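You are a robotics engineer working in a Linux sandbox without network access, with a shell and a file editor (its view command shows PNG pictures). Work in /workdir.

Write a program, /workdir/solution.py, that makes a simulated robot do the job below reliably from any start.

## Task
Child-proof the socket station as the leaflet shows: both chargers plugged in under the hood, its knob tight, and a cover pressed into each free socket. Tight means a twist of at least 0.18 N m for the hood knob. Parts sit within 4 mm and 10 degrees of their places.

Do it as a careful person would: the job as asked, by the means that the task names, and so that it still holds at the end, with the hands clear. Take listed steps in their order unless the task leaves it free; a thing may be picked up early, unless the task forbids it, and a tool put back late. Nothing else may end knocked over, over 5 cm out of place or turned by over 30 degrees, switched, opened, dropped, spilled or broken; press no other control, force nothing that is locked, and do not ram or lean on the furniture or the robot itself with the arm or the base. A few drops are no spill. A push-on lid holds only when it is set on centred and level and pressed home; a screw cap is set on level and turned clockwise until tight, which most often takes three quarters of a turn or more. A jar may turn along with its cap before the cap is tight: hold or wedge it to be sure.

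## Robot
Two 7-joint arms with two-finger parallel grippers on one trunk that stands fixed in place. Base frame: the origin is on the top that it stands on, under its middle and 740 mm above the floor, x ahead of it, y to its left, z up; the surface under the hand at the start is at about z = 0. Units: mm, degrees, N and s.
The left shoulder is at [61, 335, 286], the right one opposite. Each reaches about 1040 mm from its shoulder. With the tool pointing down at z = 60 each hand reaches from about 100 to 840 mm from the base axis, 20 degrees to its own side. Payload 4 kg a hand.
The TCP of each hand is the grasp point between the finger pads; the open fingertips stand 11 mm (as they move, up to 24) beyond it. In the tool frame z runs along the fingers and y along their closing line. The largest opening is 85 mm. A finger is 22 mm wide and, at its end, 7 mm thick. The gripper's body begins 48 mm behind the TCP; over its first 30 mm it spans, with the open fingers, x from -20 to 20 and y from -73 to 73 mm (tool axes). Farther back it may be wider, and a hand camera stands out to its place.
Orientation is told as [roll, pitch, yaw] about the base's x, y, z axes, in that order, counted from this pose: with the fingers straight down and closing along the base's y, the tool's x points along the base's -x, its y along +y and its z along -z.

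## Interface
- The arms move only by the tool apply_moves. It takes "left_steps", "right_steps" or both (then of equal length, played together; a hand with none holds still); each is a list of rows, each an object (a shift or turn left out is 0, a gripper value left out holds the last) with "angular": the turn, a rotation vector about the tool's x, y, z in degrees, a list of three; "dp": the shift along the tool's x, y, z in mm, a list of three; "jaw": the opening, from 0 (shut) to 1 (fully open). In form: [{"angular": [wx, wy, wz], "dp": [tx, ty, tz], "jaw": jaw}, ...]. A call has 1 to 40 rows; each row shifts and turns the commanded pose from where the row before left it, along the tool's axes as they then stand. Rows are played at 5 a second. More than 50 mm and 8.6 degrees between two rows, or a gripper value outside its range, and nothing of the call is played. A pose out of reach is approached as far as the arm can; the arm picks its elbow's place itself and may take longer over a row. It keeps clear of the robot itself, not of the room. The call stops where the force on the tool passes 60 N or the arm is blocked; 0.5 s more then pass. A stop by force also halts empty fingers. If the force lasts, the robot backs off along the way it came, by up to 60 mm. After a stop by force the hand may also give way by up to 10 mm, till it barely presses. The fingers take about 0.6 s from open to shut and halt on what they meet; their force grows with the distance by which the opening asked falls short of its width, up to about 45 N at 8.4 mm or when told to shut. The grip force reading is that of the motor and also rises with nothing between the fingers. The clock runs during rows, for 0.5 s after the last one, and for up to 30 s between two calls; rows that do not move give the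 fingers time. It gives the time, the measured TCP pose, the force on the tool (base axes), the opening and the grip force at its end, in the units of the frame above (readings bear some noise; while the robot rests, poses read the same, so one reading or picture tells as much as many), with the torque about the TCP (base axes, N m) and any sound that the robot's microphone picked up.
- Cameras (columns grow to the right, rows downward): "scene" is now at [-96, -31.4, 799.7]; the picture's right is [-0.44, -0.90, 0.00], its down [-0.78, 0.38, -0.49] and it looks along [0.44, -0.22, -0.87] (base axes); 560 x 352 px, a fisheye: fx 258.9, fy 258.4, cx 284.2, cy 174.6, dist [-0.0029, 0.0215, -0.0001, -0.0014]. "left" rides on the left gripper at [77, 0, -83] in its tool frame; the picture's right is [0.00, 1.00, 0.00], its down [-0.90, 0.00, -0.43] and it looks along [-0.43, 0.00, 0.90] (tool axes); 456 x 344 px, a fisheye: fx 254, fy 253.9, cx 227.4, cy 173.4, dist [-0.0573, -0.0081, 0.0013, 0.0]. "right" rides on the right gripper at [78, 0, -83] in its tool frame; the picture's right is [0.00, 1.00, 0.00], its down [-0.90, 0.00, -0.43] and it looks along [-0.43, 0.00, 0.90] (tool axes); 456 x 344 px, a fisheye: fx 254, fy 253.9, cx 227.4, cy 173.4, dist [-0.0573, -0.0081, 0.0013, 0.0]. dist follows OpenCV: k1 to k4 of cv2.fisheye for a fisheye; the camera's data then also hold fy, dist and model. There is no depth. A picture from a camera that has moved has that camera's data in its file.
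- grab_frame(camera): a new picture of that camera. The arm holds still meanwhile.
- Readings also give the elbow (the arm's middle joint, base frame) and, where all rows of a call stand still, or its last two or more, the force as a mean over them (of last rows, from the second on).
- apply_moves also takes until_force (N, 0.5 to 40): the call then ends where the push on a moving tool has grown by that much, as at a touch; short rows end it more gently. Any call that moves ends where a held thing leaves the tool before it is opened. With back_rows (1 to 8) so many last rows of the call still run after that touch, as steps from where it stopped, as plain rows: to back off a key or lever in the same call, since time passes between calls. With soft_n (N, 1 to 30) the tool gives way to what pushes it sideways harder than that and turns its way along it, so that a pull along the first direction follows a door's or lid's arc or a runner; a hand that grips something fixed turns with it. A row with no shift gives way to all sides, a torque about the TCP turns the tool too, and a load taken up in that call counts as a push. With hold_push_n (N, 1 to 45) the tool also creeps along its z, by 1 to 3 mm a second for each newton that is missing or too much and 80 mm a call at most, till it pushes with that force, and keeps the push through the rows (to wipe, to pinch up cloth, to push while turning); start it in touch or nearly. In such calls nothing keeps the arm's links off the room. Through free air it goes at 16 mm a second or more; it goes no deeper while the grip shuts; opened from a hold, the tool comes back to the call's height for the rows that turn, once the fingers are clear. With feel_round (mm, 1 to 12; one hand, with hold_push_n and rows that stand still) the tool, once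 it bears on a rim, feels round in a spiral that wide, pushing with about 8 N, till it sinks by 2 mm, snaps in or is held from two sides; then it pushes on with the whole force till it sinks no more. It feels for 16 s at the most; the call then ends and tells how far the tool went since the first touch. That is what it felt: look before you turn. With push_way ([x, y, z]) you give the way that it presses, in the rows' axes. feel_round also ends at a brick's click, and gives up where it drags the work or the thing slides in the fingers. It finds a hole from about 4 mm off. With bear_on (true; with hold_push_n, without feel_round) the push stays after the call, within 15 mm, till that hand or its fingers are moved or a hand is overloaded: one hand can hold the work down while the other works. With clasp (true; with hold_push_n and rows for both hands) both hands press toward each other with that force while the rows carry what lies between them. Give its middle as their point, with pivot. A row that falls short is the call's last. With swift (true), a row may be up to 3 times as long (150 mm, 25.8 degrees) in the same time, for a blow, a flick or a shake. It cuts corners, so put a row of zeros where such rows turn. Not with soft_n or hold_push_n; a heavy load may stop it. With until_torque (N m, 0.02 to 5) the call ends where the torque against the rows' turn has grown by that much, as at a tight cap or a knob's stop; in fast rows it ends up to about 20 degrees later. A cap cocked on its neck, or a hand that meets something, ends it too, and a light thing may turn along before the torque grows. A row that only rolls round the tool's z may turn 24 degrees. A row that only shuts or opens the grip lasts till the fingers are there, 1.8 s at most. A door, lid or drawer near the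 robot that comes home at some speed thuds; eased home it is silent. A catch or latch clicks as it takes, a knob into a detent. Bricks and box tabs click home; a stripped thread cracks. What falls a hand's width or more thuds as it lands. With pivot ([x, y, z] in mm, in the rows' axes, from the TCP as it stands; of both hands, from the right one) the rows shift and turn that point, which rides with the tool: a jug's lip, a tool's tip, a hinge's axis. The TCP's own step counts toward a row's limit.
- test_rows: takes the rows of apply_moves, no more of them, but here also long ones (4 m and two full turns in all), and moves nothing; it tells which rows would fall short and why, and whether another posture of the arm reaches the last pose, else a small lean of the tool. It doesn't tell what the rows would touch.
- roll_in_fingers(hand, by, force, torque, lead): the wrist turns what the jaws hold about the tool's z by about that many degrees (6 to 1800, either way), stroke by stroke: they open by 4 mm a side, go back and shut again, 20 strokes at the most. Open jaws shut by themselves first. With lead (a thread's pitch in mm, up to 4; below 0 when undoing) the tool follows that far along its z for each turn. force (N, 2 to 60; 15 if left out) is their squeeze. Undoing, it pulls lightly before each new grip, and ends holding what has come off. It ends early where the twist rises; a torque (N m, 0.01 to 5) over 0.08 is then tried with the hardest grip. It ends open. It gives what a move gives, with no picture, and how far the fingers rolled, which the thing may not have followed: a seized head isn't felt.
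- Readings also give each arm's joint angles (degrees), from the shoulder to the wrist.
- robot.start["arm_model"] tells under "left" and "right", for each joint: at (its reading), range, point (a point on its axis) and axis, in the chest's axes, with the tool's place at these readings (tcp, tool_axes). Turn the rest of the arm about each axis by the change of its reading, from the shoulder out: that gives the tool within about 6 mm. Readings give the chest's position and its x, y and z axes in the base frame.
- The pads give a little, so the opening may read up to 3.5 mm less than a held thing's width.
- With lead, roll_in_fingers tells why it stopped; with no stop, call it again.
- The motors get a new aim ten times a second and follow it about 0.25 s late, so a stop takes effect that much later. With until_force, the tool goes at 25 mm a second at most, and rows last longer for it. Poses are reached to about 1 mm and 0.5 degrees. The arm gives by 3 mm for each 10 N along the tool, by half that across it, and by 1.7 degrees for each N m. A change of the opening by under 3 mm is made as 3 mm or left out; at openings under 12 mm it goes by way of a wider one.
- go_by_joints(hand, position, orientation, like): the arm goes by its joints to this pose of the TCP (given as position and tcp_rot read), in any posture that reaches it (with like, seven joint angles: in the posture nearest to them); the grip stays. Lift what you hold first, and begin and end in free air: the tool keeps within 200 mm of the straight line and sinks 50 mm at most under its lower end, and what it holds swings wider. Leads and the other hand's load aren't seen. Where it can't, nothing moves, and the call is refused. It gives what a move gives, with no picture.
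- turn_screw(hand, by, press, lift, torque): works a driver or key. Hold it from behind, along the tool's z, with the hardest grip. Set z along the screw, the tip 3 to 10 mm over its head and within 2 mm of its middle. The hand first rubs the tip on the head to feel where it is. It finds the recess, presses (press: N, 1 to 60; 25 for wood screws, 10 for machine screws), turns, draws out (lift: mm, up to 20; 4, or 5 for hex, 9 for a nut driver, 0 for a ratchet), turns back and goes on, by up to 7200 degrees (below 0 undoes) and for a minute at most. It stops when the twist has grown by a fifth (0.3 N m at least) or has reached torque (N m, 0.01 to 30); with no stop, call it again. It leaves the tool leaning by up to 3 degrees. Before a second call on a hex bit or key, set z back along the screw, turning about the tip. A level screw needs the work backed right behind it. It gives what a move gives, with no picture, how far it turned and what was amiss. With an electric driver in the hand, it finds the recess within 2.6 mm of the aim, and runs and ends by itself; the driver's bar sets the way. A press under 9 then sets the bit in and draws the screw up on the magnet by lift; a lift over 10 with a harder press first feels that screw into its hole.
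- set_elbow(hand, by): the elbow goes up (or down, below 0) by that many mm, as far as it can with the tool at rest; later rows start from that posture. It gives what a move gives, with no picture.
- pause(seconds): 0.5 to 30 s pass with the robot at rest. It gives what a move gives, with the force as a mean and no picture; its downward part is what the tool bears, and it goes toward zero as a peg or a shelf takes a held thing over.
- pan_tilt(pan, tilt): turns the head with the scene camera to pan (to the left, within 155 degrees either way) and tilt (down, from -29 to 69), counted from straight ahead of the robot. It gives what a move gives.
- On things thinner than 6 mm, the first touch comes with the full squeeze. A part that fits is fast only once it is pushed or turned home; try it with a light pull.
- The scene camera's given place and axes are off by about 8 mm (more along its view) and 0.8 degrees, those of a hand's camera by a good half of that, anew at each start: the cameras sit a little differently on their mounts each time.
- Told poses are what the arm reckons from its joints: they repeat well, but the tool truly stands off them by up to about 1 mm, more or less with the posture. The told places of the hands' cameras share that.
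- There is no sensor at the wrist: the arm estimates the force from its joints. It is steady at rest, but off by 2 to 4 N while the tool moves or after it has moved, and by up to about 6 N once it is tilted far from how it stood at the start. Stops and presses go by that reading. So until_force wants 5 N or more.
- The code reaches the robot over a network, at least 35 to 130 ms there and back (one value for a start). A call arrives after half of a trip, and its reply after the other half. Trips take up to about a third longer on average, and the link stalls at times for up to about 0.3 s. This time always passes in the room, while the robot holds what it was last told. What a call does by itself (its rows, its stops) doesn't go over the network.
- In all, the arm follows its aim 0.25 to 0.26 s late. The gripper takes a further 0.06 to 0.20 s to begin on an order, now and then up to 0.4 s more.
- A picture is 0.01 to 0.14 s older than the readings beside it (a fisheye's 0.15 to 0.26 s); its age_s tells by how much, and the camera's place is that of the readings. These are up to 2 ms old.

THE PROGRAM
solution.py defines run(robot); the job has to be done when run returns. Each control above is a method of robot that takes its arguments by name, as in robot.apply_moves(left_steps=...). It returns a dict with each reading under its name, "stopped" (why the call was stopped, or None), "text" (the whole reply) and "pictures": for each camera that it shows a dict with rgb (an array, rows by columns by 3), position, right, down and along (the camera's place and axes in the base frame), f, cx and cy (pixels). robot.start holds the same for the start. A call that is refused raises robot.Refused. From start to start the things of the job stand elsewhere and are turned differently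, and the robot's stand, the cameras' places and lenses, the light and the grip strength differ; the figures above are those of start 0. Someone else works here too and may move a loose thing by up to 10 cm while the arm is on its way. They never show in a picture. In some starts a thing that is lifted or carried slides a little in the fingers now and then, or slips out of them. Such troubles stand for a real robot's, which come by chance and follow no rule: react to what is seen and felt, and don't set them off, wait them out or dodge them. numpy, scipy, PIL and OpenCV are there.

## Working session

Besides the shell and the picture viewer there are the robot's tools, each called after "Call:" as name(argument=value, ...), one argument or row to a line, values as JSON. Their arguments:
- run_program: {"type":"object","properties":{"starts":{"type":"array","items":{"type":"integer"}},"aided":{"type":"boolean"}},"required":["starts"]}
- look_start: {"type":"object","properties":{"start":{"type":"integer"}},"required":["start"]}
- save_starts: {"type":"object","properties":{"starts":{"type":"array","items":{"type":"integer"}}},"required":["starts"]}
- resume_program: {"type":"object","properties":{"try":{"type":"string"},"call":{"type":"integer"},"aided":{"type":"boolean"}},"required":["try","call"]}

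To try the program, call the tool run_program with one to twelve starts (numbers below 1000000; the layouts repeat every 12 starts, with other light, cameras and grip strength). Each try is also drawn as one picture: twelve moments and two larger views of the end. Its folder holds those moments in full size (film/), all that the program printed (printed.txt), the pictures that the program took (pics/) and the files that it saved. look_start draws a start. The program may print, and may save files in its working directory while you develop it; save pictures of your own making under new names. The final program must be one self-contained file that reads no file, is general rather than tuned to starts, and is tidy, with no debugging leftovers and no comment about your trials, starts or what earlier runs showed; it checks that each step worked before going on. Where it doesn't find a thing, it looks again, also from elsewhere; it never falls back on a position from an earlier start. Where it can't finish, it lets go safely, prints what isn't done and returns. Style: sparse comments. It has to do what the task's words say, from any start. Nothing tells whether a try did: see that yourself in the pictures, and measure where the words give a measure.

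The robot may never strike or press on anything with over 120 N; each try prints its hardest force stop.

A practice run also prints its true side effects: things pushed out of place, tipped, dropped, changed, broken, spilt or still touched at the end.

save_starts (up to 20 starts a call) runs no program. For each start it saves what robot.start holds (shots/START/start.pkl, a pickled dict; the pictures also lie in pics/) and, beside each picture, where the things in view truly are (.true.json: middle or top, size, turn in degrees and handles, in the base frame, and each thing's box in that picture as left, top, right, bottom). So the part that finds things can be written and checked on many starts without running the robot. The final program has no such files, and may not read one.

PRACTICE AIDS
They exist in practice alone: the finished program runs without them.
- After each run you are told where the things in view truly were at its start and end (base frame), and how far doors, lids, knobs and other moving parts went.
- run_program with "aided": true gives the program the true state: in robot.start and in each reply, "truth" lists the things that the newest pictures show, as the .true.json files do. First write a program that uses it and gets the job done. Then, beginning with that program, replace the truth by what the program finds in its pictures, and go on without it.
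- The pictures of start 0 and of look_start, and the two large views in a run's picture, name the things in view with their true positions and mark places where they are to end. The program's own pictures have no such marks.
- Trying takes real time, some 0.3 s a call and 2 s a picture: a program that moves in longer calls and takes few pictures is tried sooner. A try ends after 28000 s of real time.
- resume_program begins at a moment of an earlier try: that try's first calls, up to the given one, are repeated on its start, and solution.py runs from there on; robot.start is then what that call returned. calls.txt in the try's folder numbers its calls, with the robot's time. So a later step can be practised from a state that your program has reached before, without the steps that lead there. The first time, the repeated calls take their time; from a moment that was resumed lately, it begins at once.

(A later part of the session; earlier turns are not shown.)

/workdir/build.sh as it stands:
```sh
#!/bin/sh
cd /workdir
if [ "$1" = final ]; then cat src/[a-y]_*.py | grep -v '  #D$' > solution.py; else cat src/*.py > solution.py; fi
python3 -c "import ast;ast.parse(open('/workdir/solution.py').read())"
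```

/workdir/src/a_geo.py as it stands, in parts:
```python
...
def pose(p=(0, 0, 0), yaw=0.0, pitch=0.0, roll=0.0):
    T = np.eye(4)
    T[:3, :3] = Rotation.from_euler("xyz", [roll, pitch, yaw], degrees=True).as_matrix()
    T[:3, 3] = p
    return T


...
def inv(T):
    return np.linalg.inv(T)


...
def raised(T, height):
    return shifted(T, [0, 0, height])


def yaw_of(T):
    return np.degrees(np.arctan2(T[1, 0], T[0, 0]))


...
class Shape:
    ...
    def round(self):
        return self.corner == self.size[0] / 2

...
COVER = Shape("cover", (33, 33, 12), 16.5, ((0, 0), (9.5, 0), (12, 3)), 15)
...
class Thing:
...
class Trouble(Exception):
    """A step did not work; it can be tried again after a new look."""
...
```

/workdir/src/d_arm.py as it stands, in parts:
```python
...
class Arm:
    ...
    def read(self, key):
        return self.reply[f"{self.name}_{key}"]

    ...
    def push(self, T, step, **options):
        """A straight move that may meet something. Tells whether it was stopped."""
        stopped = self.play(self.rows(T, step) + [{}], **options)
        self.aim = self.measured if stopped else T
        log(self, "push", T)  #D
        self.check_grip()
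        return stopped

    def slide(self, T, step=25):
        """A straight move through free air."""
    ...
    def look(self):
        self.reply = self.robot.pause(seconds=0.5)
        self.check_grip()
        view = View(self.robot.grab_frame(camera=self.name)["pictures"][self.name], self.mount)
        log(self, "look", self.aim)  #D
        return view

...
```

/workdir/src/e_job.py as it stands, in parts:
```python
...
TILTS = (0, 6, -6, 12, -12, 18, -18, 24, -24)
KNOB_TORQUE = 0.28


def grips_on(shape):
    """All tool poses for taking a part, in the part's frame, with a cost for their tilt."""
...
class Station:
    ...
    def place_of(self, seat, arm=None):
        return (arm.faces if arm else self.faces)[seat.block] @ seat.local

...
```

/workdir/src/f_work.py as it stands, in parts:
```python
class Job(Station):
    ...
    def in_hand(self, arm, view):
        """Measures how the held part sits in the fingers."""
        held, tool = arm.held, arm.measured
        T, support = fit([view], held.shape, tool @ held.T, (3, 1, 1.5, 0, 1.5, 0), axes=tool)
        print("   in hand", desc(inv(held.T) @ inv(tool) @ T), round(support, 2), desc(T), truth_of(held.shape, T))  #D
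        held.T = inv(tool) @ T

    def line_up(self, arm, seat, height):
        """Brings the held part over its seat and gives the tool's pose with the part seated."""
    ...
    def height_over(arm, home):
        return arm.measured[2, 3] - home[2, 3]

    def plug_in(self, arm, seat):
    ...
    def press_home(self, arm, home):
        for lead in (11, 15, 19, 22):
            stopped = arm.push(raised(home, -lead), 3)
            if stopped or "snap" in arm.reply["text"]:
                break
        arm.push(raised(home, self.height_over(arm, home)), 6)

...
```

```bash
cd /workdir && cat src/f_work.py; cat dev/expA.py; cat dev/lib.py; cat dev/lg.sh
```

```text
class Job(Station):
    """Takes the parts one by one and fits them."""

    def options(self, arm, thing, seats):
        """For each seat, the cost of each grip on the thing with this arm."""
        grip = GRIPS[thing.shape]
        grips, tilt = grips_on(thing.shape)
        taking = thing.T @ grips
        cost = self.effort(arm, taking, grip.opening, 70, thing) + tilt + self.glare(taking)
        if thing.shape is KNOB:
            return [cost for _ in seats]
        return [cost + np.min([self.effort(arm, self.place_of(seat) @ pose(yaw=flip) @ grips, grip.opening, 60)
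                               for flip in (0, 180)], 0) for seat in seats]

    def plan(self, shape):
        """The next part of this shape to take, its seat and the arm for it."""
        seats = [seat for seat in self.seats if seat.shape is shape and not seat.filled]
        things = [thing for thing in self.loose if thing.shape is shape]
        if not things:
            raise Trouble(f"no loose {shape.name} is in sight")
        costs = np.array([[np.min(self.options(arm, t, seats), 1) for t in things] for arm in self.arms])
        costs = np.minimum(costs, 1000) + np.array([arm.parked for arm in self.arms])[:, None, None]
        pairs = zip(*linear_sum_assignment(costs.min(0)))
        i, k = min(pairs, key=lambda p: costs[:, p[0], p[1]].min() + 5 * self.arms[costs[:, p[0], p[1]].argmin()].parked)
        print("   plan", shape.name, things[i].T[:2, 3], self.place_of(seats[k])[:2, 3], costs[:, i, k])  #D
        if costs[:, i, k].min() >= 1000:
            raise Trouble(f"a {shape.name} is out of reach")
        return self.arms[costs[:, i, k].argmin()], things[i], seats[k]

    def relocate(self, view, thing):
        """Finds the thing again and tells how far it has moved."""
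        before = thing.T
        self.loose.remove(thing)
        self.take_stock(view)
        near = [t for t in self.loose if t.shape is thing.shape and (not t.shape.blades or apart(t.T, before) < 30)]
        if not near:
            raise Trouble(f"the {thing.shape.name} is not where it was")
        self.loose[self.loose.index(near[0])] = thing
        turn = wrap(yaw_of(near[0].T) - yaw_of(before), 180) * (thing.shape is not KNOB)
        thing.T = pose(near[0].T[:3, 3], yaw_of(before) + turn)
        return apart(before, thing.T) + abs(turn)

    def pick(self, arm, thing, seat):
        shape, grip = thing.shape, GRIPS[thing.shape]
        grips, barred = grips_on(shape)[0], 0
        self.make_way(arm)
        arm.jaw(grip.opening)
        for _ in range(10):
            costs = self.options(arm, thing, [seat])[0] + barred
            if not np.isfinite(costs.min()):
                break
            choice = grips[costs.argmin()]
            print("   grip", desc(choice @ DOWN), costs.min())  #D
            try:
                self.travel(arm, raised(thing.T @ choice, 70))
                if self.relocate(arm.look(), thing) > 10:
                    continue
                if not arm.reaches(thing.T @ choice):
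                    raise Blocked("the grip is out of reach")
            except Blocked as why:
                print("   blocked", why)  #D
                barred = barred + np.where(norm(grips[:, :3, 0] - choice[:3, 0]) < 0.3, 30, 0)
                continue
            if self.close_on(arm, thing, choice):
                return
        raise Trouble(f"the {shape.name} could not be taken")

    def close_on(self, arm, thing, choice):
        shape, grip = thing.shape, GRIPS[thing.shape]
        above = raised(thing.T @ choice, shape.size[2] - grip.gap + 12)
        arm.slide(above)
        touched = arm.push(thing.T @ choice, 5, until_force=10)
        T = None if touched else self.stand(arm.look(), shape, thing.T)
        if T is not None and apart(T, thing.T) < 3:
            T = self.between_pads(shape, inv(arm.measured) @ T)
            arm.jaw(0)
            if abs(arm.read("width") - grip.width) < 3:
                self.loose.remove(thing)
                arm.held = Thing(shape, T)
                arm.push(raised(arm.aim, 24), 6)
                arm.slide(raised(arm.aim, 36))
                return True
            arm.jaw(grip.opening)
        arm.slide(raised(above, 40))
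        return False

    @staticmethod
    def between_pads(shape, T):
        """The part's pose in the tool frame once the pads have centred and squared it."""
        T = shifted(T, [0, -T[1, 3], 0])
        if not shape.round:
            up = T[:3, 2] * [1, 0, 1] / norm(T[:3, 2] * [1, 0, 1])
            across = np.array([0, np.sign(T[1, 1]), 0])
            T[:3, :3] = np.c_[np.cross(across, up), across, up]
        return T

    def in_hand(self, arm, view):
        """Measures how the held part sits in the fingers."""
        held, tool = arm.held, arm.measured
        T, support = fit([view], held.shape, tool @ held.T, (3, 1, 1.5, 0, 1.5, 0), axes=tool)
        print("   in hand", desc(inv(held.T) @ inv(tool) @ T), round(support, 2), desc(T), truth_of(held.shape, T))  #D
        held.T = inv(tool) @ T

    def line_up(self, arm, seat, height):
        """Brings the held part over its seat and gives the tool's pose with the part seated."""
        def tool_pose(place, turn):
            return place @ pose(yaw=turn) @ inv(arm.held.T)

        place = self.place_of(seat, arm)
        turns = ANY_TURN if seat.shape is KNOB else (0, 180)
        poses = np.array([tool_pose(place, turn) for turn in turns])
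        costs = self.effort(arm, poses, GRIPS[seat.shape].opening, height) + self.glare(poses)
        if not np.isfinite(costs.min()):
            raise Trouble(f"the {seat.shape.name} cannot be brought to its place as it is held")
        turn = turns[costs.argmin()]
        self.travel(arm, raised(tool_pose(place, turn), height))
        view = arm.look()
        self.in_hand(arm, view)
        face, count = refine_face(view, arm.faces[seat.block], self.pitches[seat.block])
        print("   face", desc(inv(arm.faces[seat.block]) @ face), count)  #D
        return tool_pose(face @ seat.local, turn)

    @staticmethod
    def height_over(arm, home):
        return arm.measured[2, 3] - home[2, 3]

    def plug_in(self, arm, seat):
        blades = seat.shape.blades
        for _ in range(4):
            home = self.line_up(arm, seat, blades + (40 if seat.shape is COVER else 55))
            arm.slide(raised(home, blades + 6), 12)
            arm.push(raised(home, blades - 11), 2, until_force=14)
            if self.height_over(arm, home) < blades - 2.5:
                return self.press_home(arm, home)
            arm.slide(raised(home, blades + 20))
        raise Trouble(f"the {seat.shape.name}'s blades did not find the slots")

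    def press_home(self, arm, home):
        for lead in (11, 15, 19, 22):
            stopped = arm.push(raised(home, -lead), 3)
            if stopped or "snap" in arm.reply["text"]:
                break
        arm.push(raised(home, self.height_over(arm, home)), 6)

    def set_hood(self, arm, seat):
        for _ in range(4):
            home = self.line_up(arm, seat, STUD_TOP + 14)
            arm.slide(raised(home, STUD_TOP + 8), 12)
            arm.push(raised(home, -4), 4, until_force=9)
            if self.height_over(arm, home) < 2.5:
                return
            arm.slide(raised(home, STUD_TOP + 14))
        raise Trouble("the hood did not go down over the post")

    def screw_knob(self, arm, seat):
        stud = STUD_TOP - HOOD.size[2]
        home = self.line_up(arm, seat, stud + 25)
        arm.slide(raised(home, stud + 5), 8)
        arm.push(raised(home, 0), 1.5, until_force=7)
        print("   knob height", self.height_over(arm, home))  #D
        arm.held = None
        for _ in range(6):
            arm.reply = self.robot.roll_in_fingers(hand=arm.name, by=720, force=20, torque=KNOB_TORQUE, lead=1.0)
            arm.aim = arm.measured
            log(arm, "roll", home)  #D
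            if "rose to the torque" in arm.reply["text"]:
                return
        raise Trouble("the knob did not get tight")

    def let_go(self, arm, shape):
        arm.held = None
        arm.jaw(GRIPS[shape].opening)
        arm.slide(raised(arm.aim, 60), 15)

    def sits(self, view, seat, arm):
        place = self.place_of(seat, arm)
        T, support = fit([view], seat.shape, place, (2, 2, 4, 0, 0, 0 if seat.shape.round else 4))
        print("   sits", desc(inv(place) @ T), round(support, 2), truth_of(seat.shape, T))  #D
        return True

    def clear_knob(self, arm, thing):
        """Sets a knob that had to be taken aslant down where it can be taken from straight above."""
        spots = [pose([x, y, 0], yaw) @ inv(arm.held.T)
                 for x in range(130, 400, 20) for y in range(-100, 300, 20) for yaw in range(0, 360, 60)]
        spots = np.array(spots)
        centres = (spots @ arm.held.T)[:, :3, 3]
        room = np.min([t.distance(centres + [0, 0, 10]) for t in self.obstacles() if t.shape is not TABLE], 0)
        costs = self.effort(arm, spots, GRIPS[KNOB].opening, 70) + beyond(-room, -60, 5)
        goal = spots[(costs + norm(centres - thing.centre) / 200).argmin()]
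        self.travel(arm, raised(goal, 60))
        arm.slide(raised(goal, 10))
        arm.push(raised(goal, -3), 2, until_force=6)
        thing.T = pose((arm.measured @ arm.held.T)[:3, 3] * [1, 1, 0])
        self.loose.append(thing)
        self.let_go(arm, KNOB)

    def fit_one(self, shape):
        arm, thing, seat = self.plan(shape)
        self.pick(arm, thing, seat)
        if shape is KNOB and arm.held.T[2, 2] > -0.998:
            return self.clear_knob(arm, thing)
        {HOOD: self.set_hood, KNOB: self.screw_knob}.get(shape, self.plug_in)(arm, seat)
        self.let_go(arm, shape)
        seat.filled = self.sits(arm.look(), seat, arm)

    def work(self):
        self.find_station()
        self.survey(CHARGER)
        for shape in (CHARGER, COVER, HOOD, KNOB):
            setbacks = 0
            while any(seat.shape is shape and not seat.filled for seat in self.seats):
                try:
                    self.fit_one(shape)
                except Trouble as why:
                    print(f"Setback: {why}.")
                    setbacks += 1
                    if setbacks > 2 or any(arm.held for arm in self.arms):
                        raise
                    for arm in self.arms:
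                        if not arm.parked:
                            arm.slide(raised(arm.aim, 40))
                    self.survey(shape)
        for arm in sorted(self.arms, key=lambda arm: arm.parked):
            self.park(arm)


def run(robot):
    job = Job(robot)
    try:
        job.work()
        print("The station is child-proofed.")
    except (Trouble, robot.Refused) as why:
        print(f"Not finished: {why}.")
import pickle
def run(robot):
    st=pickle.load(open('/workdir/shots/0/start.pkl','rb'))
    robot.start.update({k:st[k] for k in ('arm_model',)})
    a=Arm(robot,'right'); T0=a.aim.copy()
    part=pose([240.3,55.8,49])
    def turned(d,dz,dx=0,dy=0): return shifted(part@pose(yaw=d)@inv(part)@T0,[dx,dy,dz])
    def truth():
        t=robot.grab_frame(camera='right')['truth']; print([(x['centre'],x['yaw'],x['tilt']) for x in t if 'cover' in x['name'] and abs(x['centre'][0]-240)<9 and abs(x['centre'][1]-55)<9])
    for d in (0,-4,-8,0,4,8):
        a.push(turned(d,-4),2); print(d,a.measured[2,3]-T0[2,3])
        if a.measured[2,3]-T0[2,3]<-1.5: break
    truth()
    for d,dx,dy in ((0,0,0),(6,2,-1.5),(2,-2,1.5),(12,0,2.5),(-6,0,0)):
        a.push(raised(a.aim,12),3); a.slide(turned(d,4,dx,dy)); a.push(turned(d,-3,dx,dy),1,until_force=6)
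        a.play([{}]*3,hold_push_n=12,feel_round=3.5,push_way=(-a.aim[2,:3]).tolist()); a.aim=a.measured; log(a,'feel',T0); print(a.reply['text'][-400:]); truth()
        a.push(raised(a.aim,12),3); print('after',a.measured[:3,3]-a.aim[:3,3]); a.aim=a.measured
import glob,json,pickle,sys
import numpy as np,cv2
np.set_printoptions(precision=2,suppress=True,linewidth=200)
exec(''.join(open(f).read() for f in sorted(glob.glob('/workdir/src/[a-y]_*.py'))))
def load(f): return pickle.load(open(f,'rb'))
def loadpic(f):
    f=f.replace('.png','').replace('.json','')
    d=json.load(open(f+'.json')); d['rgb']=cv2.imread(f+'.png')[...,::-1].copy(); return d
def tool(read,h): return pose(read[h+'_position'],*read[h+'_tcp_rot'][::-1])@DOWN
def crop(v,items,sc=4,half=55,txt=''):
    c=v.project(apply(items[0][1],items[0][0].middle))[0]
    if items[0][0].name in('hood','rail'): sc,half=sc/2.5,half*2.5
    M=np.array([[-sc,0,(c[0]+half)*sc],[0,-sc,(c[1]+half)*sc]])
    n=int(round(2*half*sc)); im=cv2.warpAffine(np.clip(255*(v.rgb/255)**.8,0,255).astype(np.uint8),M,(n,n),flags=cv2.INTER_CUBIC)[...,::-1].copy()
    for (sh,T),col in zip(items,[(0,255,0),(0,0,255),(255,0,0)]*9):
        for p in outline(v,sh,T)[1]:
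            q=M@np.r_[p,1]; cv2.circle(im,(int(q[0]*16),int(q[1]*16)),10,col,-1,cv2.LINE_AA,4)
    for i,t in enumerate(txt.split('\n')): cv2.putText(im,t,(3,12+13*i),0,.42,(0,255,255),1)
    return im
def sheet(ims,cols,f='/workdir/dev/v1.png'):
    H=max(i.shape[0] for i in ims);W=max(i.shape[1] for i in ims)
    ims=[np.pad(i,((0,H-i.shape[0]),(0,W-i.shape[1]),(0,0))) for i in ims]
    while len(ims)%cols: ims.append(ims[0]*0)
    cv2.imwrite(f,np.vstack([np.hstack(ims[i:i+cols]) for i in range(0,len(ims),cols)]))
def desc(T): return np.r_[T[:3,3],Rotation.from_matrix(T[:3,:3]).as_euler('xyz',degrees=True)]
#!/bin/sh
# lg.sh run from to : compact log between call numbers
awk -v a=$2 -v b=$3 '/^#[0-9]+/{n=substr($1,2)+0} n>=a&&n<=b' /workdir/runs/$1*/printed.txt | sed -E 's/stopped in row ([0-9]+) \([a-z]+ hand\): the force on the tool changed[^;]*;.*tool got/TOUCH/; s/ +/ /g; s/np.float[0-9]+//g; s/array//g; s/\[ /[/g' | cut -c1-${4:-200}
```

```bash
cd /workdir && ls runs; grep -vE '^(left_|right_|left joints|right joints|time|chest|head)' runs/014_start0/printed.txt | cut -c1-330 | head -70
```

```text
002_start1
003_start1
004_start1
005_start1
006_start1
007_start1
009_start1
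010_start1
011_start0
012_start0
013_start0
014_start0
#0 345s push r [240.  55.  66.  -0.  -6. -89.] err [-0.1  0.1 -0.2] [0. 0. 0.] F [-1. -2. 13.] w 32.5 q [  1. 103.  22.]
0 -4.200000000000003
[([240.0, 55.0, 39.0], 0.0, 0)]
#0 347s push r [240.  55.  78.  -0.  -6. -89.] err [-0.2 -0.2 -4.3] [ 0.   0.1 -0. ] F [-1.  0. -1.] w 32.5 q [  1. 103.  22.]
#0 348s push r [240.  55.  74.  -0.  -6. -89.] err [ 0.   0.  -3.1] [0. 0. 0.] F [ 0. -1.  6.] w 32.5 q [  1. 103.  22.]
#0 349s push r [240.  55.  74.  -0.  -6. -89.] err [-0.1 -0.1 -2.1] [ 0.   0.1 -0. ] F [ 1.  1. -0.] w 32.5 q [  1. 103.  22.]
#0 350s push r [240.  55.  74.  -0.  -6. -89.] err [-0.2  0.1  0. ] [ 0.   0.1 -0. ] F [ 0.  1. -0.] w 32.5 q [  1. 103.  22.]
#0 351s push r [240.  55.  68.  -0.  -6. -89.] err [0.  0.1 4.6] [ 0.   0.1 -0. ] F [-0.  0.  2.] w 32.5 q [  1. 103.  22.] stopped in row 5 (right hand): the force on the tool changed by as much as was asked; the commanded pose now lies on the row's line, as far along as the tool got
#0 368s feel r [240.  55.  70.  -0.  -6. -89.] err [-0.2 -1.  -4.5] [-0.1  1.2  0.4] F [-2.  8.  7.] w 32.5 q [ -0. 105.  22.] the right tool went since the first touch: [-0.1, -1.1, -4.9]
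t_width: 32.5
the right tool went since the first touch: [-0.1, -1.1, -4.9]
[([240.0, 55.0, 38.0], 0.0, 1)]
#0 370s push r [240.  54.  78.   0.  -5. -90.] err [ -0.1  -0.7 -11.2] [-0.3 -0.3 -0.3] F [  1.  13. -18.] w 32.5 q [ -0. 105.  21.]
after [ -0.1  -0.7 -11.2]
#0 372s push r [240.  54.  79.   0.  -5. -89.] err [-1.  -6.1  6.6] [ 0.2 -0.9  0.3] F [ 0.  2. -2.] w 32.5 q [ -0. 104.  21.]
#0 373s push r [242.  54.  74.  -0.  -6. -83.] err [-1.  -6.3  6.7] [ 0.6 -1.   0.3] F [-2.  1.  2.] w 32.5 q [ -2. 103.  26.]
#0 374s push r [242.  54.  74.  -0.  -6. -83.] err [-0.2 -0.2  1. ] [-0.  -0.1 -0.1] F [-1. -3.  4.] w 32.5 q [ -2. 103.  26.]
#0 375s push r [242.  54.  68.  -0.  -6. -83.] err [-0.3 -0.2  8. ] [-0.   0.1 -0.1] F [-2. -1.  1.] w 32.5 q [ -2. 103.  26.] stopped in row 5 (right hand): the force on the tool changed by as much as was asked; the commanded pose now lies on the row's line, as far along as the tool got
#0 392s feel r [240.  55.  70.  -0.  -6. -89.] err [-0.6 -3.9  1.3] [-0.7 -0.6 -1.7] F [-8. -3.  7.] w 32.5 q [ -2. 104.  21.] the right tool went since the first touch: [-2.4, -2.7, -3.8]
t_width: 32.5
the right tool went since the first touch: [-2.4, -2.7, -3.8]
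[([240.0, 53.0, 44.0], 2.0, 12)]
#0 394s push r [240.  51.  84.   0.  -7. -88.] err [ 5.1  2.  -2.4] [-0.7  0.5  0. ] F [-1.  0. -0.] w 32.5 q [ -1. 103.  21.]
after [ 5.1  2.  -2.4]
#0 396s push r [245.  53.  93.   1.  -6. -88.] err [-0.2 -0.5  0.3] [0. 0. 0.] F [-0.  0. -2.] w 32.5 q [ -2. 103.  21.]
#0 397s push r [238.  57.  74.  -0.  -6. -87.] err [-0.7 -0.4  0.6] [ 0.2 -0.2 -0.2] F [-0. -0.  2.] w 32.5 q [ -2. 103.  22.]
#0 398s push r [238.  57.  68.  -0.  -6. -87.] err [-0.8 -0.4  7.6] [ 0.2 -0.2 -0.2] F [-1. -0.  1.] w 32.5 q [ -2. 103.  22.] stopped in row 4 (right hand): the force on the tool changed by as much as was asked; the commanded pose now lies on the row's line, as far along as the tool got
#0 409s feel r [240.  55.  70.  -0.  -6. -89.] err [6.5 1.6 4.6] [ 0.1  0.4 -2.2] F [-5.  3.  9.] w 32.5 q [ -3. 102.  23.] the right tool went since the first touch: [9.3, 0.3, -0.1]
ght_width: 32.5
the right tool went since the first touch: [9.3, 0.3, -0.1]
[([246.0, 58.0, 48.0], 2.0, 11)]
#0 411s push r [247.  57.  87.  -0.  -6. -87.] err [ 2.  -3.  -3.9] [ 0.1 -0.6  0.5] F [-1.  0. -1.] w 32.5 q [ -3. 102.  22.]
after [ 2.  -3.  -3.9]
#0 412s push r [249.  54.  95.  -0.  -6. -88.] err [0.1 0.1 0.8] [-0.   0.1 -0. ] F [-0.  1. -2.] w 32.5 q [ -3. 101.  23.]
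#0 414s push r [240.  58.  74.  -0.  -6. -77.] err [ 0.6 -0.4  0.6] [-0.1  0.1 -0.2] F [1. 0. 1.] w 32.5 q [ -5. 103.  28.]
#0 415s push r [240.  58.  68.  -0.  -6. -77.] err [ 0.4 -0.5  7.6] [-0.1  0.1 -0.2] F [ 1. -0.  1.] w 32.5 q [ -5. 103.  28.] stopped in row 4 (right hand): the force on the tool changed by as much as was asked; the commanded pose now lies on the row's line, as far along as the tool got
#0 432s feel r [240.  55.  70.  -0.  -6. -89.] err [-0.6 -2.9  2.8] [ -1.7  -0.9 -11.5] F [ 0. -8. 10.] w 32.5 q [ -6. 104.  26.] the right tool went since the first touch: [-1.0, -5.0, -1.8]
_width: 32.5
the right tool went since the first touch: [-1.0, -5.0, -1.8]
[([240.0, 53.0, 47.0], 11.0, 9)]
#0 434s push r [240.  52.  85.   0.  -7. -78.] err [-0.4  4.  -3.3] [-0.2  0.9  0.1] F [-0.  0. -2.] w 32.5 q [ -6. 103.  26.]
after [-0.4  4.  -3.3]
#0 436s push r [239.  56.  94.   0.  -6. -78.] err [-0.1 -0.2  0.1] [0. 0. 0.] F [ 0. -0. -1.] w 32.5 q [ -6. 103.  27.]
#0 437s push r [240.  55.  74.  -0.  -6. -95.] err [-0.2  0.2  0.5] [-0.1 -0.  -0.2] F [-1.  1.  1.] w 32.5 q [ -3. 103.  15.]
#0 439s push r [240.  55.  68.  -0.  -6. -95.] err [-0.2  0.2  6.7] [-0.1 -0.1 -0.2] F [-2. -0.  1.] w 32.5 q [ -3. 103.  15.] stopped in row 5 (right hand): the force on the tool changed by as much as was asked; the commanded pose now lies on the row's line, as far along as the tool got
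#0 456s feel r [240.  55.  70.  -0.  -6. -89.] err [-5.4  4.2  2.7] [ 0.8 -0.1  6.2] F [ 2. -3. 10.] w 32.9 q [ -4. 102.  13.] the right tool went since the first touch: [-5.2, 3.9, -1.0]
ht_width: 32.9
the right tool went since the first touch: [-5.2, 3.9, -1.0]
[([235.0, 60.0, 48.0], -8.0, 0)]
#0 457s push r [235.  59.  85.  -0.  -6. -95.] err [-1.1  0.4 -3.3] [-0.  -0.1 -1. ] F [-2.  1. -1.] w 32.9 q [ -4. 102.  14.]
after [-1.1  0.4 -3.3]
```

```bash
cd /workdir && dev/lg.sh 012 150 215 230
```

```text
#150 look r pic 30
 stand cover [232.03 208.65 22. 0. 0. 8.96] 0.93 | mine-true [0. 0.7 -0.5] yaw -82.0 tilt 0
 rail ((0.67), ([257.61, 212.22]), (98.5))
 stand hood [327.66 334.03 0. 0. 0. 81.23] 0.01 | mine-true [-43.3 16. 0. ] yaw -106.0 tilt 0
 stand knob [77.05 178.22 0. 0. 0. 7.72] 0.93 | mine-true [0. -1.8 0. ] yaw 156.0 tilt 0
#152 289s push r [232. 209. 70. 0. -6. -172.] err [-0.4 0.1 0.2] [-0.1 0.1 0.2] F [0. 0. 0.] w 44.8 q [0. 75. -58.]
#153 291s push r [232. 209. 48. 0. -6. -172.] err [-0.2 0. -0.2] [-0.1 0.1 0.2] F [-1. 1. 1.] w 44.8 q [0. 76. -57.]
#155 look r pic 31
 stand cover [232.49 208.43 22. 0. 0. -81.54] 0.91 | mine-true [0.5 0.4 -0.5] yaw -82.0 tilt 0
#156 293s jaw r [232. 209. 48. 0. -6. -172.] err [-0.1 0. 0.1] [-0.1 0.1 0.2] F [-1. 1. 2.] w 32.5 q [0. 76. -57.]
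#157 295s push r [232. 209. 72. 0. -6. -172.] err [-0.1 -0.5 0.3] [-0.1 0.1 0.2] F [-1. 1. -1.] w 32.5 q [0. 75. -58.]
#158 296s push r [232. 209. 108. 0. -6. -172.] err [0.1 0.3 0.6] [-0.1 0.1 0.2] F [-1. 0. -2.] w 32.5 q [0. 73. -58.]
#159 297s push r [232. 209. 160. 0. -6. -172.] err [0.5 0.3 0. ] [-0.1 0.1 0.2] F [1. 1. -1.] w 32.5 q [0. 69. -59.]
#160 300s swing r [266. 15. 160. 1. -3. -132.] err [0. -0.1 0.8] [0. -0.2 0.2] F [0. 0. -1.] w 32.5 q [-2. 104. -12.]
#161 304s swing r [299. -180. 160. 0. -6. -90.] err [0.1 0.3 -0.1] [-0. 0. -0.1] F [-1. 1. 0.] w 32.5 q [-2. 125. 48.]
#162 305s push r [299. -180. 115. 0. -6. -90.] err [-0.2 0. -0.3] [-0. 0. -0.2] F [-2. 1. 0.] w 32.5 q [-2. 129. 46.]
#164 look r pic 32
 in hand [0.15 -0.12 -1.16 0.45 -0. 0. ] 0.75 [299.69 -179.03 87.84 0.55 -0. 0.76] | mine-true [-0.3 1. -1.7] yaw 0.0 tilt 0
 face [0.33 0.02 0. 0. 0. 0.14] 5
#165 308s push r [300. -179. 82. 0. -6. -89.] err [-0.7 0. -0.6] [-0. 0. -0.1] F [-1. -1. 1.] w 32.5 q [-1. 131. 43.]
#166 310s push r [300. -179. 65. 0. -6. -89.] err [0. -0.4 1.5] [-0. -0.1 -0.1] F [-2. -2. 7.] w 32.5 q [-0. 132. 42.]
#167 312s push r [300. -179. 50. 0. -6. -89.] err [0.2 -0.6 9.7] [-0. 0.1 -0.1] F [-4. -2. 29.] w 32.5 q [-0. 132. 42.] heard: snap
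#168 314s push r [300. -179. 60. 0. -6. -89.] err [0.2 -0.6 0. ] [-0. 0. -0.1] F [-1. 1. 2.] w 32.5 q [-0. 132. 42.]
#169 315s jaw r [300. -179. 60. 0. -6. -89.] err [0.2 -0.6 -0.1] [-0. 0. -0.1] F [-1. 1. 1.] w 44.8 q [-0. 132. 42.]
#170 316s push r [300. -179. 120. 0. -6. -89.] err [-0.3 -0.8 -0.7] [-0. 0. -0.1] F [-0. 0. -0.] w 44.8 q [-3. 128. 45.]
#172 look r pic 33
 sits [0.44 -0.13 -0.93 0. 0. -0. ] 0.95 | mine-true [-0. 0.8 -1.4] yaw 0.0 tilt 0
 plan cover [305.28 -400.98] [240.29 55.55] [14.18 9.7 ]
#173 320s jaw r [300. -179. 120. 0. -6. -89.] err [-0.3 -0.7 -0.6] [-0. 0. -0.1] F [-0. 0. -0.] w 44.8 q [-3. 128. 45.]
 grip [-0. -0.09 26.02 0. -6. 90. ] 9.695366985530992
#174 324s swing r [305. -401. 118. 0. -6. 147.] err [0.1 -0.2 -0.3] [-0.1 -0.1 -0. ] F [-2. 3. 0.] w 44.8 q [2. 131. -12.]
#176 look r pic 34
 stand cover [163.59 -310.75 22. 0. 0. 145.41] 0.93 | mine-true [-1.4 -0.8 -0.5] yaw -123.0 tilt 0
 rail ((0.52), ([240.5 , -359.74]), (-122.6))
 stand cover [210.98 -340.94 22. 0. 0. 147.74] 0.94 | mine-true [-1. 0.1 -0.5] yaw -123.0 tilt 0
 stand cover [258.56 -371.36 22. 0. 0. 147.68] 0.87 | mine-true [-0.4 0.6 -0.5] yaw -123.0 tilt 0
 stand cover [305.83 -401.42 22. 0. 0. 9.12] 0.87 | mine-true [-0.2 0.6 -0.5] yaw -123.0 tilt 0
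#178 326s push r [306. -401. 70. 0. -6. 147.] err [-0.7 0.3 -0.5] [0.1 -0. -0.1] F [1. 0. 1.] w 44.8 q [1. 134. -10.]
#179 328s push r [306. -401. 48. 0. -6. 147.] err [0.2 -0.2 0.2] [0.1 0.1 -0.1] F [-2. 0. 2.] w 44.8 q [1. 136. -10.]
#181 look r pic 35
 stand cover [305.81 -401.87 22. 0. 0. 57.41] 0.96 | mine-true [-0.2 0.1 -0.5] yaw -123.0 tilt 0
#182 331s jaw r [306. -401. 48. 0. -6. 147.] err [0.2 -0.2 0.3] [0.1 0.1 -0.1] F [-2. 0. 2.] w 32.5 q [1. 136. -10.]
#183 332s push r [306. -401. 72. 0. -6. 147.] err [-0. -0. 0.1] [0.1 0.1 -0.1] F [0. 0. -2.] w 31.9 q [1. 134. -10.]
#184 333s push r [306. -401. 108. 0. -6. 147.] err [-0. -0.1 0.5] [0.1 0.1 -0.1] F [0. -0. -2.] w 31.9 q [2. 132. -11.]
#185 336s swing r [273. -173. 112. -0. -6. -151.] err [-0.3 -0.1 -0.4] [-0.1 0.1 -0. ] F [1. 0. -1.] w 31.9 q [1. 130. -4.]
#186 339s swing r [240. 56. 115. -0. -6. -89.] err [-0.1 0.2 -0.3] [0. 0.1 0. ] F [-0. 0. 0.] w 31.9 q [1. 101. 23.]
#188 look r pic 36
 in hand [-0.18 -1.34 -1.13 -0.13 -0. -0. ] 0.78 [240.47 56.49 87.47 -0.13 0.1 -179.28] | mine-true [-0.5 1.5 -0. ] yaw -6.0 tilt 2
 face [-0.17 0.5 0. 0. 0. -0. ] 2
#189 341s push r [240. 55. 82. -0. -6. -89.] err [0.3 -0.2 -0.3] [-0.1 0.1 0. ] F [-1. 1. 0.] w 31.9 q [1. 103. 23.]
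#190 343s push r [240. 55. 65. -0. -6. -89.] err [-0.5 0.3 10.1] [0. 0.1 0. ] F [0. 1. 2.] w 31.9 q [1. 103. 22.] TOUCH
#191 344s push r [240. 55. 96. -0. -6. -89.] err [0.8 -0.6 0.2] [0. 0. 0.] F [-1. 0. -2.] w 31.9 q [1. 102. 23.]
#192 346s swing r [240. 54. 116. -0. -6. -89.] err [0.1 -0. -0. ] [0. 0. 0.] F [-1. 1. -2.] w 31.9 q [0. 101. 23.]
#194 look r pic 37
 in hand [0.01 0.24 -0.29 0.15 0. 0. ] 0.78 [240.02 55.31 88.68 0.12 0. -179.29] | mine-true [0. 1.3 0.2] yaw -6.0 tilt 2
 face [-0.33 0.3 0. 0. 0. -0.01] 2
#195 348s push r [240. 55. 83. -0. -6. -89.] err [-0.1 -0.2 -0.5] [-0. -0.1 -0. ] F [-0. -0. -0.] w 31.9 q [0. 103. 22.]
#196 350s push r [240. 55. 66. -0. -6. -89.] err [-0.5 0.4 9.5] [-0. -0.1 -0. ] F [-2. 1. 2.] w 31.9 q [0. 103. 22.] TOUCH
#197 351s push r [240. 55. 97. -0. -6. -89.] err [0.6 -0.8 0.1] [-0. -0.1 -0. ] F [-1. 1. 0.] w 31.9 q [-0. 102. 22.]
#198 353s swing r [240. 55. 117. -0. -6. -89.] err [0.1 0.3 -0.3] [0. -0.1 0. ] F [-0. 1. -1.] w 0.0 q [-0. 101. 22.] stopped (right hand): the held thing left the tool; the commanded pose is now the measured one
Setback: the cover slipped out of the fingers.
#199 354s push r [240. 55. 156. -0. -6. -89.] err [-0.5 0.1 0.2] [0. 0. 0.] F [-1. 1. -3.] w 0.0 q [-1. 98. 22.]
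#200 356s swing r [290. -30. 300. 0. 0. -120.] err [-0.2 -0.1 0.2] [0.2 0.2 0.1] F [-0. 1. -0.] w 0.0 q [0. 96. 8.]
#201 359s swing r [430. -420. 500. 0. 0. 180.] err [0.1 0.2 -0.4] [0.2 -0.2 -0.1] F [2. 2. -1.] w 0.0 q [1. 57. 14.]
#205 365s swing l [290. 30. 300. 0. 0. 120.] err [-0.8 0.2 0.4] [0. 0.1 -0. ] F [0. -0. -0.] w 42.8 q [-1. 96. 7.]
#206 366s jaw l [290. 30. 300. 0. 0. 120.] err [-0.6 0.3 0.5] [0. 0.1 -0. ] F [0. -0. 0.] w 84.7 q [-1. 96. 8.]
#207 368s swing l [251. -142. 244. 0. 6. 105.] err [-0.6 -0.6 -0.1] [0.2 -0.2 -0.2] F [-1. 0. 0.] w 84.7 q [1. 85. 8.]
#208 370s swing l [213. -313. 188. 0. 12. 90.] err [-0.1 -0.8 -1. ] [-0.1 -0.1 -0.1] F [-2. 0. -1.] w 84.7 q [-2. 62. 15.]
#210 look l pic 39
 stand cover [164.94 -309.45 22. 0. 0. 0.71] 0.88 | mine-true [-0.1 0.6 -0.5] yaw -123.0 tilt 0
 rail ((0.71), ([234.67, -355.27]), (56.7))
 stand cover [211.88 -339.9 22. 0. 0. 90.42] 1.0 | mine-true [-0.1 1.1 -0.5] yaw -123.0 tilt 0
 stand cover [258.77 -370.53 22. 0. 0. 179.59] 0.88 | mine-true [-0.2 1.5 -0.5] yaw -123.0 tilt 0
#211 374s swing l [232. -122. 188. 0. 12. 97.] err [0.5 0.1 0. ] [-0. -0.1 0. ] F [-1. 1. -1.] w 84.7 q [-3. 102. 18.]
#212 376s swing l [251. 68. 188. 0. 12. 105.] err [-0.2 0.7 0.3] [0.1 0.1 -0.2] F [-0. -0. 0.] w 84.7 q [-2. 128. 32.]
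#214 look l pic 40
 stand cover [250.2 50.87 22. 0. 0. 132.3 ] 0.66 | mine-true [-1.8 2.9 -27.5] yaw -137.0 tilt 180
 rail ((0.09), ([280.07, 131.92]), (166.8))
 loose [('cover', [257.0, 47.0]), ('hood', [373.0, 314.0]), ('knob', [76.0, 178.0]), ('cover', [165.0, -309.0]), ('cover', [212.0, -340.0]), ('cover', [259.0, -371.0])]
 plan cover [211.88 -339.9 ] [299.86 -239.42] [8.82 19.18]
#215 380s jaw l [251. 68. 188. 0. 12. 105.] err [-0.2 0.3 0. ] [0.1 -0. -0.2] F [-0. 0. -0.] w 44.8 q [-2. 128. 32.]
 grip [0. 0.09 26.02 0. 6. 90. ] 8.823254002399256
```

```bash
cd /workdir && python3 - <<'E'
import re
s=open('src/f_work.py').read()
old=s[s.index("    def plug_in(self"):s.index("    def press_home")]
new='''    def plug_in(self, arm, seat):
        """Probes round the measured place, lifting between tries, till the blades sink in."""
        blades = seat.shape.blades
        for _ in range(2):
            home = self.line_up(arm, seat, blades + (40 if seat.shape is COVER else 55))
            heading = pose(self.place_of(seat, arm)[:3, 3], yaw_of(home))
            arm.slide(raised(home, blades + 6), 12)
            for x, y, turn in PROBES:
                if turn and seat.shape is not COVER:
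                    continue
                trial = heading @ pose([x, y, 0], turn) @ inv(heading) @ home
                if x or y or turn:
                    arm.push(raised(trial, self.height_over(arm, home)), 3)
                arm.push(raised(trial, blades - 11), 2, until_force=12)
                print("   probe", x, y, turn, round(self.height_over(arm, home) - blades, 1))  #D
                if self.height_over(arm, home) < blades - 3:
                    return self.press_home(arm, trial)
                arm.push(raised(arm.aim, 3), 3)
            arm.slide(raised(home, blades + 20))
        raise Trouble(f"the {seat.shape.name}'s blades did not find the slots")

'''
s=s.replace(old,new)
s=s.replace('''                    if setbacks > 2 or any(arm.held for arm in self.arms):
                        raise
''','''                    if any(arm.held for arm in self.arms):
                        raise
                    if "slipped" in str(why) and shape.blades or setbacks > 2:  #D
                        next(seat for seat in self.seats if seat.shape is shape and not seat.filled).filled = True  #D
''')
s=s.replace('''                arm.slide(raised(arm.aim, 36))
                return True''','''                arm.slide(raised(arm.aim, 36))
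                self.in_hand(arm, arm.look(), False)  #D
                return True''')
s=s.replace('''                arm.held = Thing(shape, T)
''','''                arm.held = Thing(shape, T)
                self.in_hand(arm, arm.look(), False)  #D
''')
s=s.replace("def in_hand(self, arm, view):","def in_hand(self, arm, view, keep=True):").replace("        held.T = inv(tool) @ T\n","        if keep:\n            held.T = inv(tool) @ T\n")
open('src/f_work.py','w').write(s)
s=open('src/e_job.py').read()
s=s.replace("KNOB_TORQUE = 0.28\n","""KNOB_TORQUE = 0.28
PROBES = sorted(itertools.product((0, 1.5, -1.5, 3, -3), (0, 1.3, -1.3), (0, 7, -7, 14, -14)),
                key=lambda p: (p[0] / 1.5) ** 2 + (p[1] / 0.9) ** 2 + (p[2] / 8) ** 2)[:25]
""")
open('src/e_job.py','w').write(s)
E
./build.sh
```

```text
(no output)
```

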